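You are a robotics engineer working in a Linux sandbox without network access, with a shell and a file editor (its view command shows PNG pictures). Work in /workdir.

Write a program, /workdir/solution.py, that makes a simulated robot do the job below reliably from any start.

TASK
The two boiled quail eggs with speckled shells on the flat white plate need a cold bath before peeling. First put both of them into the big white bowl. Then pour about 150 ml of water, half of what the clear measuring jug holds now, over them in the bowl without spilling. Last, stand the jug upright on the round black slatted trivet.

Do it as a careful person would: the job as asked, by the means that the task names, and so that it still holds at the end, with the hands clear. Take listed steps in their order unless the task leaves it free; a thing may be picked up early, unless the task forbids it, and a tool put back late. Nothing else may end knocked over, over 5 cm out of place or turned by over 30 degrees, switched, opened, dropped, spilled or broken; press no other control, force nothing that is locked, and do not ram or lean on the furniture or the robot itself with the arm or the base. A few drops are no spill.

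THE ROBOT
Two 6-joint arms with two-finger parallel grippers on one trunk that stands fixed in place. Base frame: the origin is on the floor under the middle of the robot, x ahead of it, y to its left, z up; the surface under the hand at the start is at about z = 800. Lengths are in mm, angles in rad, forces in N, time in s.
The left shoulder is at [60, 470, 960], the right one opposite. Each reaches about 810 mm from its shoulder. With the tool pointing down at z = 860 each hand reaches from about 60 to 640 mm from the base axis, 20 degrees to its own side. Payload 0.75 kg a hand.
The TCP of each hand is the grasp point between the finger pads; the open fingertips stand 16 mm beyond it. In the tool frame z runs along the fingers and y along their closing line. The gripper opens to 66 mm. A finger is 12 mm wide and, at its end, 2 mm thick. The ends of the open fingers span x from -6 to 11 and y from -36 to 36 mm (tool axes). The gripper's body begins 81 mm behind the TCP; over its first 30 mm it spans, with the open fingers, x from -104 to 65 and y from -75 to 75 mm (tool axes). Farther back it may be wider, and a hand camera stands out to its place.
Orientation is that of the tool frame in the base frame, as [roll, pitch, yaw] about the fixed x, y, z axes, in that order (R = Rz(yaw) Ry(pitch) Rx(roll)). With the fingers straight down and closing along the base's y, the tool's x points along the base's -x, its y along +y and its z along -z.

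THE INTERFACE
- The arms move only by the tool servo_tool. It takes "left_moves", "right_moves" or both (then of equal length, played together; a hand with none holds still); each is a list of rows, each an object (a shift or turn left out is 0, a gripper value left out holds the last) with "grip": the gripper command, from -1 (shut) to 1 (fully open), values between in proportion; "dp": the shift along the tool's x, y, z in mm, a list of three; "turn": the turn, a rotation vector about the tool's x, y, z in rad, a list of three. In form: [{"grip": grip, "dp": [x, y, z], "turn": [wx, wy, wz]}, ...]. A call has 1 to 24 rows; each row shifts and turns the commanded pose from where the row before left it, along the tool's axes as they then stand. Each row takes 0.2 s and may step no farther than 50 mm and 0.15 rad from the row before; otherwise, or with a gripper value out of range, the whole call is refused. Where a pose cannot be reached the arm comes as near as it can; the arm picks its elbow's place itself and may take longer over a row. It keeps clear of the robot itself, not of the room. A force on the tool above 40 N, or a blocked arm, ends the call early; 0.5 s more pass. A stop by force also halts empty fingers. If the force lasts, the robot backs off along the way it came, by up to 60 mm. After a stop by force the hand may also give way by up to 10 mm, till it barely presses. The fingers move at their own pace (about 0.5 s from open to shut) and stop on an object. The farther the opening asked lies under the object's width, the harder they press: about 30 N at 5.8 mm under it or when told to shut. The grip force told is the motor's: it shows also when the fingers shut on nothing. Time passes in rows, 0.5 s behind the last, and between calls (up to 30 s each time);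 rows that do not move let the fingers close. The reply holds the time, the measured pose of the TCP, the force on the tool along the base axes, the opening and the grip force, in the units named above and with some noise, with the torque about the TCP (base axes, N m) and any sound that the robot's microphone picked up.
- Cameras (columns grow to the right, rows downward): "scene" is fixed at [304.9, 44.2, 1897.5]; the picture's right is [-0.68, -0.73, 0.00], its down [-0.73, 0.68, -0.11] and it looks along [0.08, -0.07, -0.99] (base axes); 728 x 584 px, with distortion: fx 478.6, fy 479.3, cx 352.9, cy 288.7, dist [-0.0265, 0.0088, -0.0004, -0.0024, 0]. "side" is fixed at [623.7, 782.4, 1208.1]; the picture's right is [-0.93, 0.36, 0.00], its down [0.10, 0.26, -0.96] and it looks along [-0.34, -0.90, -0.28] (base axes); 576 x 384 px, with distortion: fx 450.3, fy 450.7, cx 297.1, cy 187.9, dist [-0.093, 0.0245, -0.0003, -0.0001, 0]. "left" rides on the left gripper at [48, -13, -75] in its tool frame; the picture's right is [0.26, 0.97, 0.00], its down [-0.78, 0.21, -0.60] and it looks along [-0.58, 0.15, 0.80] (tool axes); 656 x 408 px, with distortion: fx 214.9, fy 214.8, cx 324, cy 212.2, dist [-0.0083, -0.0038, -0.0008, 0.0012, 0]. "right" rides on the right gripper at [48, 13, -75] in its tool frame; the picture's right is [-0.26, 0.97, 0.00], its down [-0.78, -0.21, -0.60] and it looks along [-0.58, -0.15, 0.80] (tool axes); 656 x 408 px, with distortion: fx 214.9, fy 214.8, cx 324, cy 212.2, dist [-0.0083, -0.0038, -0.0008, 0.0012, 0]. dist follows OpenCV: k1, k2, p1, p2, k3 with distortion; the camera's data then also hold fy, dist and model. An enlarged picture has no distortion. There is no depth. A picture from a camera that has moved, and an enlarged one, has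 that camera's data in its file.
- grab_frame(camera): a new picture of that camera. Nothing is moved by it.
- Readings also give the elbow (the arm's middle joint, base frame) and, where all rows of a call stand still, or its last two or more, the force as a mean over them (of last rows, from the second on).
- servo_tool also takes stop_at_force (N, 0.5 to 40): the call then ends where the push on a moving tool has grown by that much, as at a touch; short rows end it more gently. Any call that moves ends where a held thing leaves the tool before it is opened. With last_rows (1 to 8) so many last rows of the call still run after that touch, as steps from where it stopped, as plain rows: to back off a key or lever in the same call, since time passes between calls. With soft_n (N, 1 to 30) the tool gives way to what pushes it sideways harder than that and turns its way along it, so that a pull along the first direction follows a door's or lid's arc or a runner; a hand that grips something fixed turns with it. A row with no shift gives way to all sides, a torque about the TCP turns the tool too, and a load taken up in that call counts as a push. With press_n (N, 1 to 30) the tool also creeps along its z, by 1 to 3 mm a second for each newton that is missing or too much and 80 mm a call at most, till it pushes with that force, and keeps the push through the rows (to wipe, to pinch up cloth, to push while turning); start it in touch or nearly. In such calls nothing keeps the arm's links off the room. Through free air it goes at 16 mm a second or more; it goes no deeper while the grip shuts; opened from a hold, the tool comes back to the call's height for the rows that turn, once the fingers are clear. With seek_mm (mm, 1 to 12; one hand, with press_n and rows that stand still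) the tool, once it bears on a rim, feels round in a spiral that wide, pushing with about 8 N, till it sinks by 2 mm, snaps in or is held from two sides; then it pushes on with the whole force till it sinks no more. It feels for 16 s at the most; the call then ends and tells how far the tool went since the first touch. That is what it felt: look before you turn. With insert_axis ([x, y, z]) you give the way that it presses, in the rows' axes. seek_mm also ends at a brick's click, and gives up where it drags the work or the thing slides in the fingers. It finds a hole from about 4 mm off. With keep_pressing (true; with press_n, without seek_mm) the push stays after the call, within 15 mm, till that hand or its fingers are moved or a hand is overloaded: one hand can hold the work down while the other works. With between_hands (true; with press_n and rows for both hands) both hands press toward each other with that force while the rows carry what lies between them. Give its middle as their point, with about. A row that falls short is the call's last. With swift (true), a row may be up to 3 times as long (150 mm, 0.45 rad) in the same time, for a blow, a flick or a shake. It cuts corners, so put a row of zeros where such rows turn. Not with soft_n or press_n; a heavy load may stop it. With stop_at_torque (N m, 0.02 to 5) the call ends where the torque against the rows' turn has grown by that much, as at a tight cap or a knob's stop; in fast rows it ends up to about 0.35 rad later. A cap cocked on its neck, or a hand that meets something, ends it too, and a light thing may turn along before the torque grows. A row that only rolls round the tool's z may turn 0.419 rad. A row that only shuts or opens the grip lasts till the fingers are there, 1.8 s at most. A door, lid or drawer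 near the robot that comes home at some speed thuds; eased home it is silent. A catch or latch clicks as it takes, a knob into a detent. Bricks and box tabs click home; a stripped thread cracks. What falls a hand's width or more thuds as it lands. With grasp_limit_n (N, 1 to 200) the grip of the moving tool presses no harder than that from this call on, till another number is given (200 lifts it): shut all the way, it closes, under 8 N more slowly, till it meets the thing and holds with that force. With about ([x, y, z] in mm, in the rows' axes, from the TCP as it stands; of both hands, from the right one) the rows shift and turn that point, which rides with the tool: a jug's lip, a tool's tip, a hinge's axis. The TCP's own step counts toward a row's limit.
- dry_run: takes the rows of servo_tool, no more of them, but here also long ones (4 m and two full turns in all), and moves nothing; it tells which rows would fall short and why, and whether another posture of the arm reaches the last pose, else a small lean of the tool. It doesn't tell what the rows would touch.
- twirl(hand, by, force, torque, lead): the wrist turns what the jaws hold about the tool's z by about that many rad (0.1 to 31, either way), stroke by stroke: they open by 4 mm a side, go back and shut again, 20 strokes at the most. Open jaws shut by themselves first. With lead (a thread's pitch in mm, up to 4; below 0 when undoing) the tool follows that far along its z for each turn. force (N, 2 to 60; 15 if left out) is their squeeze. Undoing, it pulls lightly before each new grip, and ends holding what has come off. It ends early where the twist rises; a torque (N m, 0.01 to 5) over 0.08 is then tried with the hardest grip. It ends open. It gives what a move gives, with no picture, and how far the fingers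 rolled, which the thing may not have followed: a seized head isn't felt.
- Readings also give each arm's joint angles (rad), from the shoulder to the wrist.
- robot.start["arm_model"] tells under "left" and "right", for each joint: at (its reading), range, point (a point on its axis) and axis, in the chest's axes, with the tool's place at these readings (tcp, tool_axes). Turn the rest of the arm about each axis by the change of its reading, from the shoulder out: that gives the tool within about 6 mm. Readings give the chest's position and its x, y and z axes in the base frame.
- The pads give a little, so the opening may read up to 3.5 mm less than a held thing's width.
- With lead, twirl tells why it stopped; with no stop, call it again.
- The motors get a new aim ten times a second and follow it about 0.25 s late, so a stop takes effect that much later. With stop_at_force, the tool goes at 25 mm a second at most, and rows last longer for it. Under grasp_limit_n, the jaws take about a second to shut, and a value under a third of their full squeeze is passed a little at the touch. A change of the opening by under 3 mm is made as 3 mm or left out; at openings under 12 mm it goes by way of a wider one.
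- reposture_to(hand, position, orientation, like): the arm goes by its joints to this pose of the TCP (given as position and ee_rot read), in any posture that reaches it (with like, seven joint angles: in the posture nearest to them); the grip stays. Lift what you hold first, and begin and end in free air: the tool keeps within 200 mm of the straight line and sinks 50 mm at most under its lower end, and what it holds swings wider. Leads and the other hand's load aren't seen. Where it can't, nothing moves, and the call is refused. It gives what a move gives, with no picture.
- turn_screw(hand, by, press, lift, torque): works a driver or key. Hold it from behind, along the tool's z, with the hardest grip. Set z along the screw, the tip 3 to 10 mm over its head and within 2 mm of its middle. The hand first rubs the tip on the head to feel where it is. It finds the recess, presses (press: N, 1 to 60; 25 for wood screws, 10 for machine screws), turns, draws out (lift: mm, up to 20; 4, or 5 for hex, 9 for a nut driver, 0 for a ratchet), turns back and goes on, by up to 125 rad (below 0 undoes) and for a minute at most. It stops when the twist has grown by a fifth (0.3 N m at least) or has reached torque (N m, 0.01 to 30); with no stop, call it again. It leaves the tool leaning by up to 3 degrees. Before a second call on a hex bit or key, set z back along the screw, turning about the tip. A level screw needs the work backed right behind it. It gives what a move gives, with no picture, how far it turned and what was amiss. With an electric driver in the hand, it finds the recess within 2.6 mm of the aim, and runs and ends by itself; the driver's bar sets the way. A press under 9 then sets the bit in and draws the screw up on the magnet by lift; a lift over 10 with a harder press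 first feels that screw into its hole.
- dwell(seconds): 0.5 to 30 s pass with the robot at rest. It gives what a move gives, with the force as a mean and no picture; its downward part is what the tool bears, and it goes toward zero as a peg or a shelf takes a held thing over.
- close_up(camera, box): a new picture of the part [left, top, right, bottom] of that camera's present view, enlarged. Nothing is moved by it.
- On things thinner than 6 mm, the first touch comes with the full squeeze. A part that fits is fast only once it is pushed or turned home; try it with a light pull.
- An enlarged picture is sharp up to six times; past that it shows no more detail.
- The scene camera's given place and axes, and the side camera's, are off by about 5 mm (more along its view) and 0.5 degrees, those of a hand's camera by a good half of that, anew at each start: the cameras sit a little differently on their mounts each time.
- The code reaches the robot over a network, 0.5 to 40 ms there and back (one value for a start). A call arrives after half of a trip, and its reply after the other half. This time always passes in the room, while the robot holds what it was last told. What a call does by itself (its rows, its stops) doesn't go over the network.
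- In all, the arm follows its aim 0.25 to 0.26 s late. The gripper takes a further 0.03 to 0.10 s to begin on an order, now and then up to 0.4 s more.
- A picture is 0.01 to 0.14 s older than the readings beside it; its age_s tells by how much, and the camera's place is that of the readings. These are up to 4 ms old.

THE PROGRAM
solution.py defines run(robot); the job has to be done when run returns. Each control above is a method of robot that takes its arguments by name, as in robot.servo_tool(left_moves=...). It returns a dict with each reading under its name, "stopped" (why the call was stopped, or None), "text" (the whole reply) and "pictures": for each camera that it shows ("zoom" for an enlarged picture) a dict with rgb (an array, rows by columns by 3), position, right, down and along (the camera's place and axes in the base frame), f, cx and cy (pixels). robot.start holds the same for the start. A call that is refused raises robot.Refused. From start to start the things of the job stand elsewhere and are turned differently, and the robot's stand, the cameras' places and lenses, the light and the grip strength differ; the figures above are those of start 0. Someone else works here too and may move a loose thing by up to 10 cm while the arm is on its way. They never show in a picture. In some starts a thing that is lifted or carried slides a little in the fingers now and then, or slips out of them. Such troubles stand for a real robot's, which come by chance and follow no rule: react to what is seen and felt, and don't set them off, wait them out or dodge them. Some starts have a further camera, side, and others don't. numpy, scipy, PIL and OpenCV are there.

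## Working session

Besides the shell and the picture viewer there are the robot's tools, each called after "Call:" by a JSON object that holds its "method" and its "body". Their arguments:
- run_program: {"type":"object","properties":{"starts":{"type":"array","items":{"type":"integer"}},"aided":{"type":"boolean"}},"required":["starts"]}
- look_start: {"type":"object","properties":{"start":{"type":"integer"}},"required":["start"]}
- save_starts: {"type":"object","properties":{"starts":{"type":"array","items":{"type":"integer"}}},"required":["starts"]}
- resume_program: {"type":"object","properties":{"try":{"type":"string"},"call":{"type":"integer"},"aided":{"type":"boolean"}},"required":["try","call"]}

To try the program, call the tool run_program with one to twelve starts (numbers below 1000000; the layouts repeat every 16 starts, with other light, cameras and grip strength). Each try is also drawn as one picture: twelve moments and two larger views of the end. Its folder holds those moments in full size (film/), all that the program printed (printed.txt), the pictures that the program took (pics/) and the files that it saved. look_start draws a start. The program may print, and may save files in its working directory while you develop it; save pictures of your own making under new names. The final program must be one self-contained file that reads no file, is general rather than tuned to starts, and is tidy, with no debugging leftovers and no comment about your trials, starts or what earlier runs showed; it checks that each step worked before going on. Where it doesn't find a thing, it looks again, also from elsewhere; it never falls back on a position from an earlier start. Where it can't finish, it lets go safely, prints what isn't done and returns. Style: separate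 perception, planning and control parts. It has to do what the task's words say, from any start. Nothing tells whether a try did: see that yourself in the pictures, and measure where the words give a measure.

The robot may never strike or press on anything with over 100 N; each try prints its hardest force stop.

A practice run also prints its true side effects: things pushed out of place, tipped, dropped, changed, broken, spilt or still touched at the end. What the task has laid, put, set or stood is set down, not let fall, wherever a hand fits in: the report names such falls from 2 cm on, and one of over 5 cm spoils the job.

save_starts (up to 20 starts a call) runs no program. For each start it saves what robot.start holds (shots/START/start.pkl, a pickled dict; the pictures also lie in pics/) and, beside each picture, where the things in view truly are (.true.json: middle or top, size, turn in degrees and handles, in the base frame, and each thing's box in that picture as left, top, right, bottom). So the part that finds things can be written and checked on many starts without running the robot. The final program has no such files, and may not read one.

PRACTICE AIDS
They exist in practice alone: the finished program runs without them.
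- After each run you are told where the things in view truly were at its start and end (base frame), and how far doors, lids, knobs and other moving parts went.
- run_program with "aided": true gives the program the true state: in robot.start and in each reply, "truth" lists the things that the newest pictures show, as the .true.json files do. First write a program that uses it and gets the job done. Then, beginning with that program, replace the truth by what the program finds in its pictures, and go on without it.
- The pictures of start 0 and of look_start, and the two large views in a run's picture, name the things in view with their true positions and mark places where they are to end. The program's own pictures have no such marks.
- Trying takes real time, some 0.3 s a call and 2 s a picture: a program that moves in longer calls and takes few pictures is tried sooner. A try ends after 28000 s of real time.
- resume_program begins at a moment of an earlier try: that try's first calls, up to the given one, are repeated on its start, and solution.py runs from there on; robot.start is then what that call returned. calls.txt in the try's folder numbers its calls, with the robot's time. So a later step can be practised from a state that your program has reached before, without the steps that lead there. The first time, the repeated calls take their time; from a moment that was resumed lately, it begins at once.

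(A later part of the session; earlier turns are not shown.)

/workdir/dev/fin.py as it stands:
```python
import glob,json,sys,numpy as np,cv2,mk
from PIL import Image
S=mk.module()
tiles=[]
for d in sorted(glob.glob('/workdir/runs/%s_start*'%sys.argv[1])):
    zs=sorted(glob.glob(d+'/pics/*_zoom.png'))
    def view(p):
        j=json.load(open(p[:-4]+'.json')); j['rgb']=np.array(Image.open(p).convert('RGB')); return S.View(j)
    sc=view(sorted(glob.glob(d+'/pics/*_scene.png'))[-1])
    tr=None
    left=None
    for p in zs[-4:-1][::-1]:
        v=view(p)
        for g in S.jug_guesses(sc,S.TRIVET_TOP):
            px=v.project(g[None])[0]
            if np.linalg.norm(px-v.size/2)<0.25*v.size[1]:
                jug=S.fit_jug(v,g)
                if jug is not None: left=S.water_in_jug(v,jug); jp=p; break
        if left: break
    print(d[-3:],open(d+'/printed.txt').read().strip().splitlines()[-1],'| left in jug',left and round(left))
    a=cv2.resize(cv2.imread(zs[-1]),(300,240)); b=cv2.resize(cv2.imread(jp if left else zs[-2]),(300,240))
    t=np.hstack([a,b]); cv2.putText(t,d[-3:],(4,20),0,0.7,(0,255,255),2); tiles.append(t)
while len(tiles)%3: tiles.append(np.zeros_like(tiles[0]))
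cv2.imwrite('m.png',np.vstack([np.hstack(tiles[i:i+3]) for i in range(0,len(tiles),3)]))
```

Call:
{"method": "run_program", "body": {"starts": [517,522,525,526]}}

```text
start 517: the program ran to its end; ended at 420 s after 271 calls; force stops 0; side effects: none; picture: runs/062_start517/film.png
truly, at the start (base frame, mm): quail egg middle [428.0, 355.0, 819.0], turned -76.0 degrees; serving bowl middle [370.0, 110.0, 850.0], turned -90.0 degrees; quail egg middle [358.0, 334.0, 819.0], turned 119.0 degrees; measuring jug middle [370.0, -164.0, 872.0], turned -13.0 degrees; trivet middle [659.0, 102.0, 809.0], turned 96.0 degrees; side plate middle [380.0, 350.0, 810.0], turned -90.0 degrees; right burner knob middle [539.0, 482.0, 851.0], turned to 0.0 degrees (shut 0.0, open 160.0)
truly, at the end (base frame, mm): quail egg middle [372.0, 128.0, 821.0], turned 105.0 degrees; serving bowl middle [370.0, 110.0, 850.0], turned -90.0 degrees; quail egg middle [354.0, 92.0, 821.0], turned -48.0 degrees; measuring jug middle [651.0, 97.0, 890.0], turned -171.0 degrees; trivet middle [659.0, 102.0, 809.0], turned 96.0 degrees
truly, parts that move: right burner knob turns from 0 (shut) to 160 (open) degrees: 0 at the start, 0 to 0 on the way, 0 at the end; top counter unit drawer slides from 0 (shut) to 475 (open) mm: 0 at the start, 0 to 0 on the way, 0 at the end; second counter unit drawer slides from 0 (shut) to 475 (open) mm: 0 at the start, 0 to 0 on the way, 0 at the end; dial turns from 0 (shut) to 355 (open) degrees: 0 at the start, 0 to 0 on the way, 0 at the end
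Done, with about 155 of 299 ml in the bowl.

start 522: the program ran to its end; ended at 268 s after 197 calls; force stops 0; side effects: none; picture: runs/062_start522/film.png
truly, at the start (base frame, mm): quail egg middle [363.0, 50.0, 819.0], turned -19.0 degrees; serving bowl middle [370.0, -140.0, 850.0], turned -90.0 degrees; quail egg middle [381.0, 140.0, 819.0], turned 51.0 degrees; measuring jug middle [370.0, -455.0, 872.0], turned -91.0 degrees; trivet middle [694.0, -188.0, 809.0], turned -65.0 degrees; left burner knob middle [539.0, 600.0, 851.0], turned to 0.0 degrees (shut 0.0, open 160.0); skimmer middle [735.0, 513.0, 1042.0], turned -121.0 degrees; right burner knob middle [539.0, 232.0, 851.0], turned to 0.0 degrees (shut 0.0, open 160.0); cup of peas middle [530.0, -440.0, 838.0], turned -90.0 degrees; aluminium pot middle [765.0, 600.0, 984.0], turned -90.0 degrees; gas stove middle [736.0, 410.0, 855.0], turned -90.0 degrees; quail egg middle [794.0, 577.0, 979.0], turned -166.0 degrees; quail egg middle [776.0, 648.0, 985.0], turned 58.0 degrees; quail egg middle [785.0, 620.0, 975.0], turned -61.0 degrees; pan support middle [765.0, 587.0, 910.0], turned -90.0 degrees; quail egg middle [803.0, 610.0, 993.0], turned 118.0 degrees
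truly, at the end (base frame, mm): quail egg middle [348.0, -135.0, 821.0], turned 37.0 degrees; serving bowl middle [369.0, -140.0, 850.0], turned -91.0 degrees; quail egg middle [374.0, -181.0, 821.0], turned -83.0 degrees; measuring jug middle [687.0, -195.0, 890.0], turned -127.0 degrees; trivet middle [694.0, -188.0, 809.0], turned -65.0 degrees
truly, parts that move: left burner knob turns from 0 (shut) to 160 (open) degrees: 0 at the start, 0 to 0 on the way, 0 at the end; right burner knob turns from 0 (shut) to 160 (open) degrees: 0 at the start, 0 to 0 on the way, 0 at the end; top counter unit drawer slides from 0 (shut) to 475 (open) mm: 0 at the start, 0 to 0 on the way, 0 at the end; second counter unit drawer slides from 0 (shut) to 475 (open) mm: 0 at the start, 0 to 0 on the way, 0 at the end; dial turns from 0 (shut) to 355 (open) degrees: 0 at the start, 0 to 0 on the way, 0 at the end
Done, with about 154 of 299 ml in the bowl.

start 525: the program ran to its end; ended at 316 s after 222 calls; force stops 0; side effects: none; picture: runs/062_start525/film.png
truly, at the start (base frame, mm): quail egg middle [434.0, 427.0, 819.0], turned 1.0 degrees; serving bowl middle [370.0, 150.0, 850.0], turned -178.0 degrees; quail egg middle [377.0, 384.0, 819.0], turned 136.0 degrees; measuring jug middle [352.0, -144.0, 872.0], turned 77.0 degrees; trivet middle [692.0, 124.0, 809.0], turned -33.0 degrees; side plate middle [380.0, 400.0, 810.0], turned -90.0 degrees; right burner knob middle [539.0, 532.0, 851.0], turned to 0.0 degrees (shut 0.0, open 160.0)
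truly, at the end (base frame, mm): quail egg middle [353.0, 139.0, 821.0], turned 127.0 degrees; serving bowl middle [370.0, 150.0, 850.0], turned -178.0 degrees; quail egg middle [387.0, 168.0, 821.0], turned 135.0 degrees; measuring jug middle [682.0, 106.0, 890.0], turned -135.0 degrees; trivet middle [692.0, 124.0, 809.0], turned -33.0 degrees
truly, parts that move: right burner knob turns from 0 (shut) to 160 (open) degrees: 0 at the start, 0 to 0 on the way, 0 at the end; top counter unit drawer slides from 0 (shut) to 475 (open) mm: 0 at the start, 0 to 0 on the way, 0 at the end; second counter unit drawer slides from 0 (shut) to 475 (open) mm: 0 at the start, 0 to 0 on the way, 0 at the end; dial turns from 0 (shut) to 355 (open) degrees: 0 at the start, 0 to 0 on the way, 0 at the end
Done, with about 159 of 305 ml in the bowl.

start 526: the program ran to its end; ended at 217 s after 172 calls; force stops 0; side effects: none; picture: runs/062_start526/film.png
truly, at the start (base frame, mm): quail egg middle [359.0, 246.0, 819.0], turned -91.0 degrees; serving bowl middle [370.0, -40.0, 850.0], turned -90.0 degrees; quail egg middle [355.0, 197.0, 819.0], turned 29.0 degrees; measuring jug middle [335.0, -298.0, 872.0], turned -137.0 degrees; trivet middle [687.0, -101.0, 809.0], turned -77.0 degrees; side plate middle [380.0, 200.0, 810.0], turned -90.0 degrees; right burner knob middle [539.0, 332.0, 851.0], turned to 0.0 degrees (shut 0.0, open 160.0); cup of peas middle [530.0, -340.0, 838.0], turned -90.0 degrees
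truly, at the end (base frame, mm): quail egg middle [385.0, -72.0, 821.0], turned -56.0 degrees; serving bowl middle [370.0, -40.0, 850.0], turned -90.0 degrees; quail egg middle [356.0, -20.0, 821.0], turned 123.0 degrees; measuring jug middle [685.0, -108.0, 890.0], turned -90.0 degrees; trivet middle [687.0, -101.0, 809.0], turned -77.0 degrees
truly, parts that move: right burner knob turns from 0 (shut) to 160 (open) degrees: 0 at the start, 0 to 0 on the way, 0 at the end; top counter unit drawer slides from 0 (shut) to 475 (open) mm: 0 at the start, 0 to 0 on the way, 0 at the end; second counter unit drawer slides from 0 (shut) to 475 (open) mm: 0 at the start, 0 to 0 on the way, 0 at the end; dial turns from 0 (shut) to 355 (open) degrees: 0 at the start, 0 to 0 on the way, 0 at the end
Done, with about 156 of 285 ml in the bowl.
```

```bash
cd /workdir/dev; python fin.py 062; cmp ../solution.py ../runs/062_start517/solution.py && echo same; grep -c "Looking again" ../runs/055_*/printed.txt ../runs/062_*/printed.txt
```

```text
517 Done, with about 155 of 299 ml in the bowl. | left in jug 157
522 Done, with about 154 of 299 ml in the bowl. | left in jug 149
525 Done, with about 159 of 305 ml in the bowl. | left in jug 147
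526 Done, with about 156 of 285 ml in the bowl. | left in jug 173
same
../runs/055_start512/printed.txt:0
../runs/055_start513/printed.txt:0
../runs/055_start514/printed.txt:0
../runs/055_start515/printed.txt:0
../runs/055_start516/printed.txt:0
../runs/055_start518/printed.txt:0
../runs/055_start519/printed.txt:0
../runs/055_start520/printed.txt:0
../runs/055_start521/printed.txt:0
../runs/055_start523/printed.txt:0
../runs/055_start524/printed.txt:0
../runs/055_start527/printed.txt:0
../runs/062_start517/printed.txt:0
../runs/062_start522/printed.txt:0
../runs/062_start525/printed.txt:0
../runs/062_start526/printed.txt:0
```

View /workdir/dev/m.png

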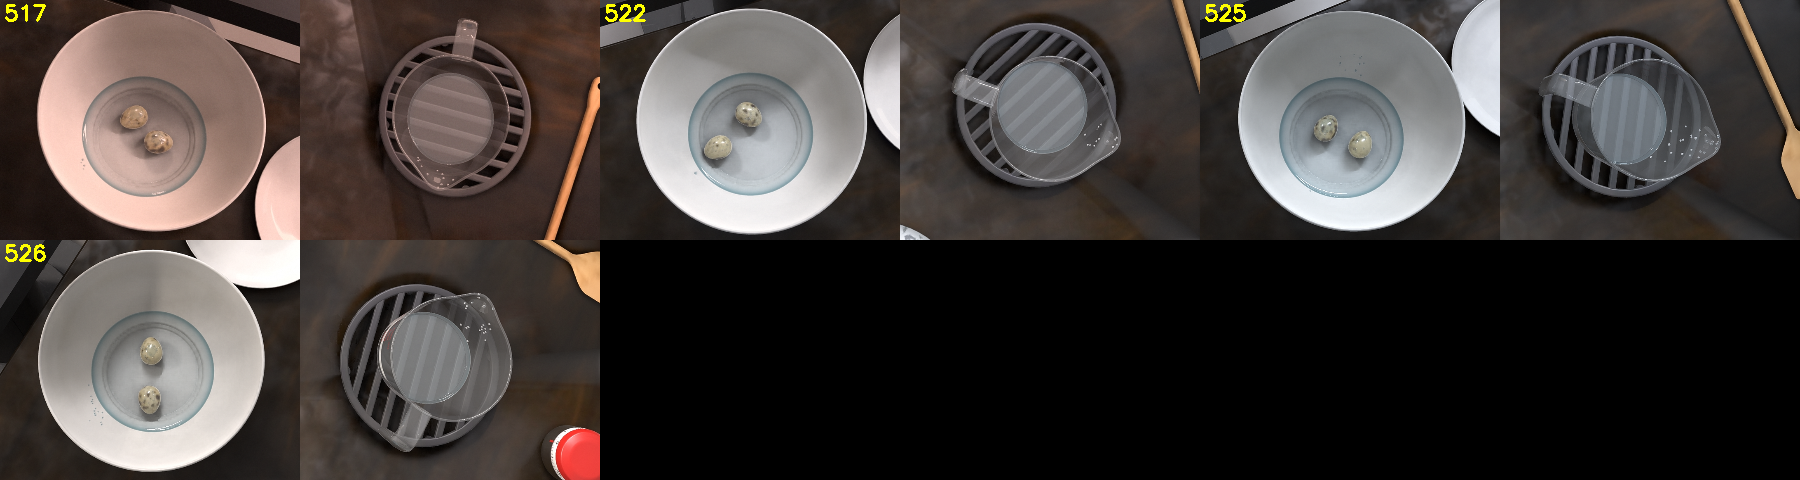

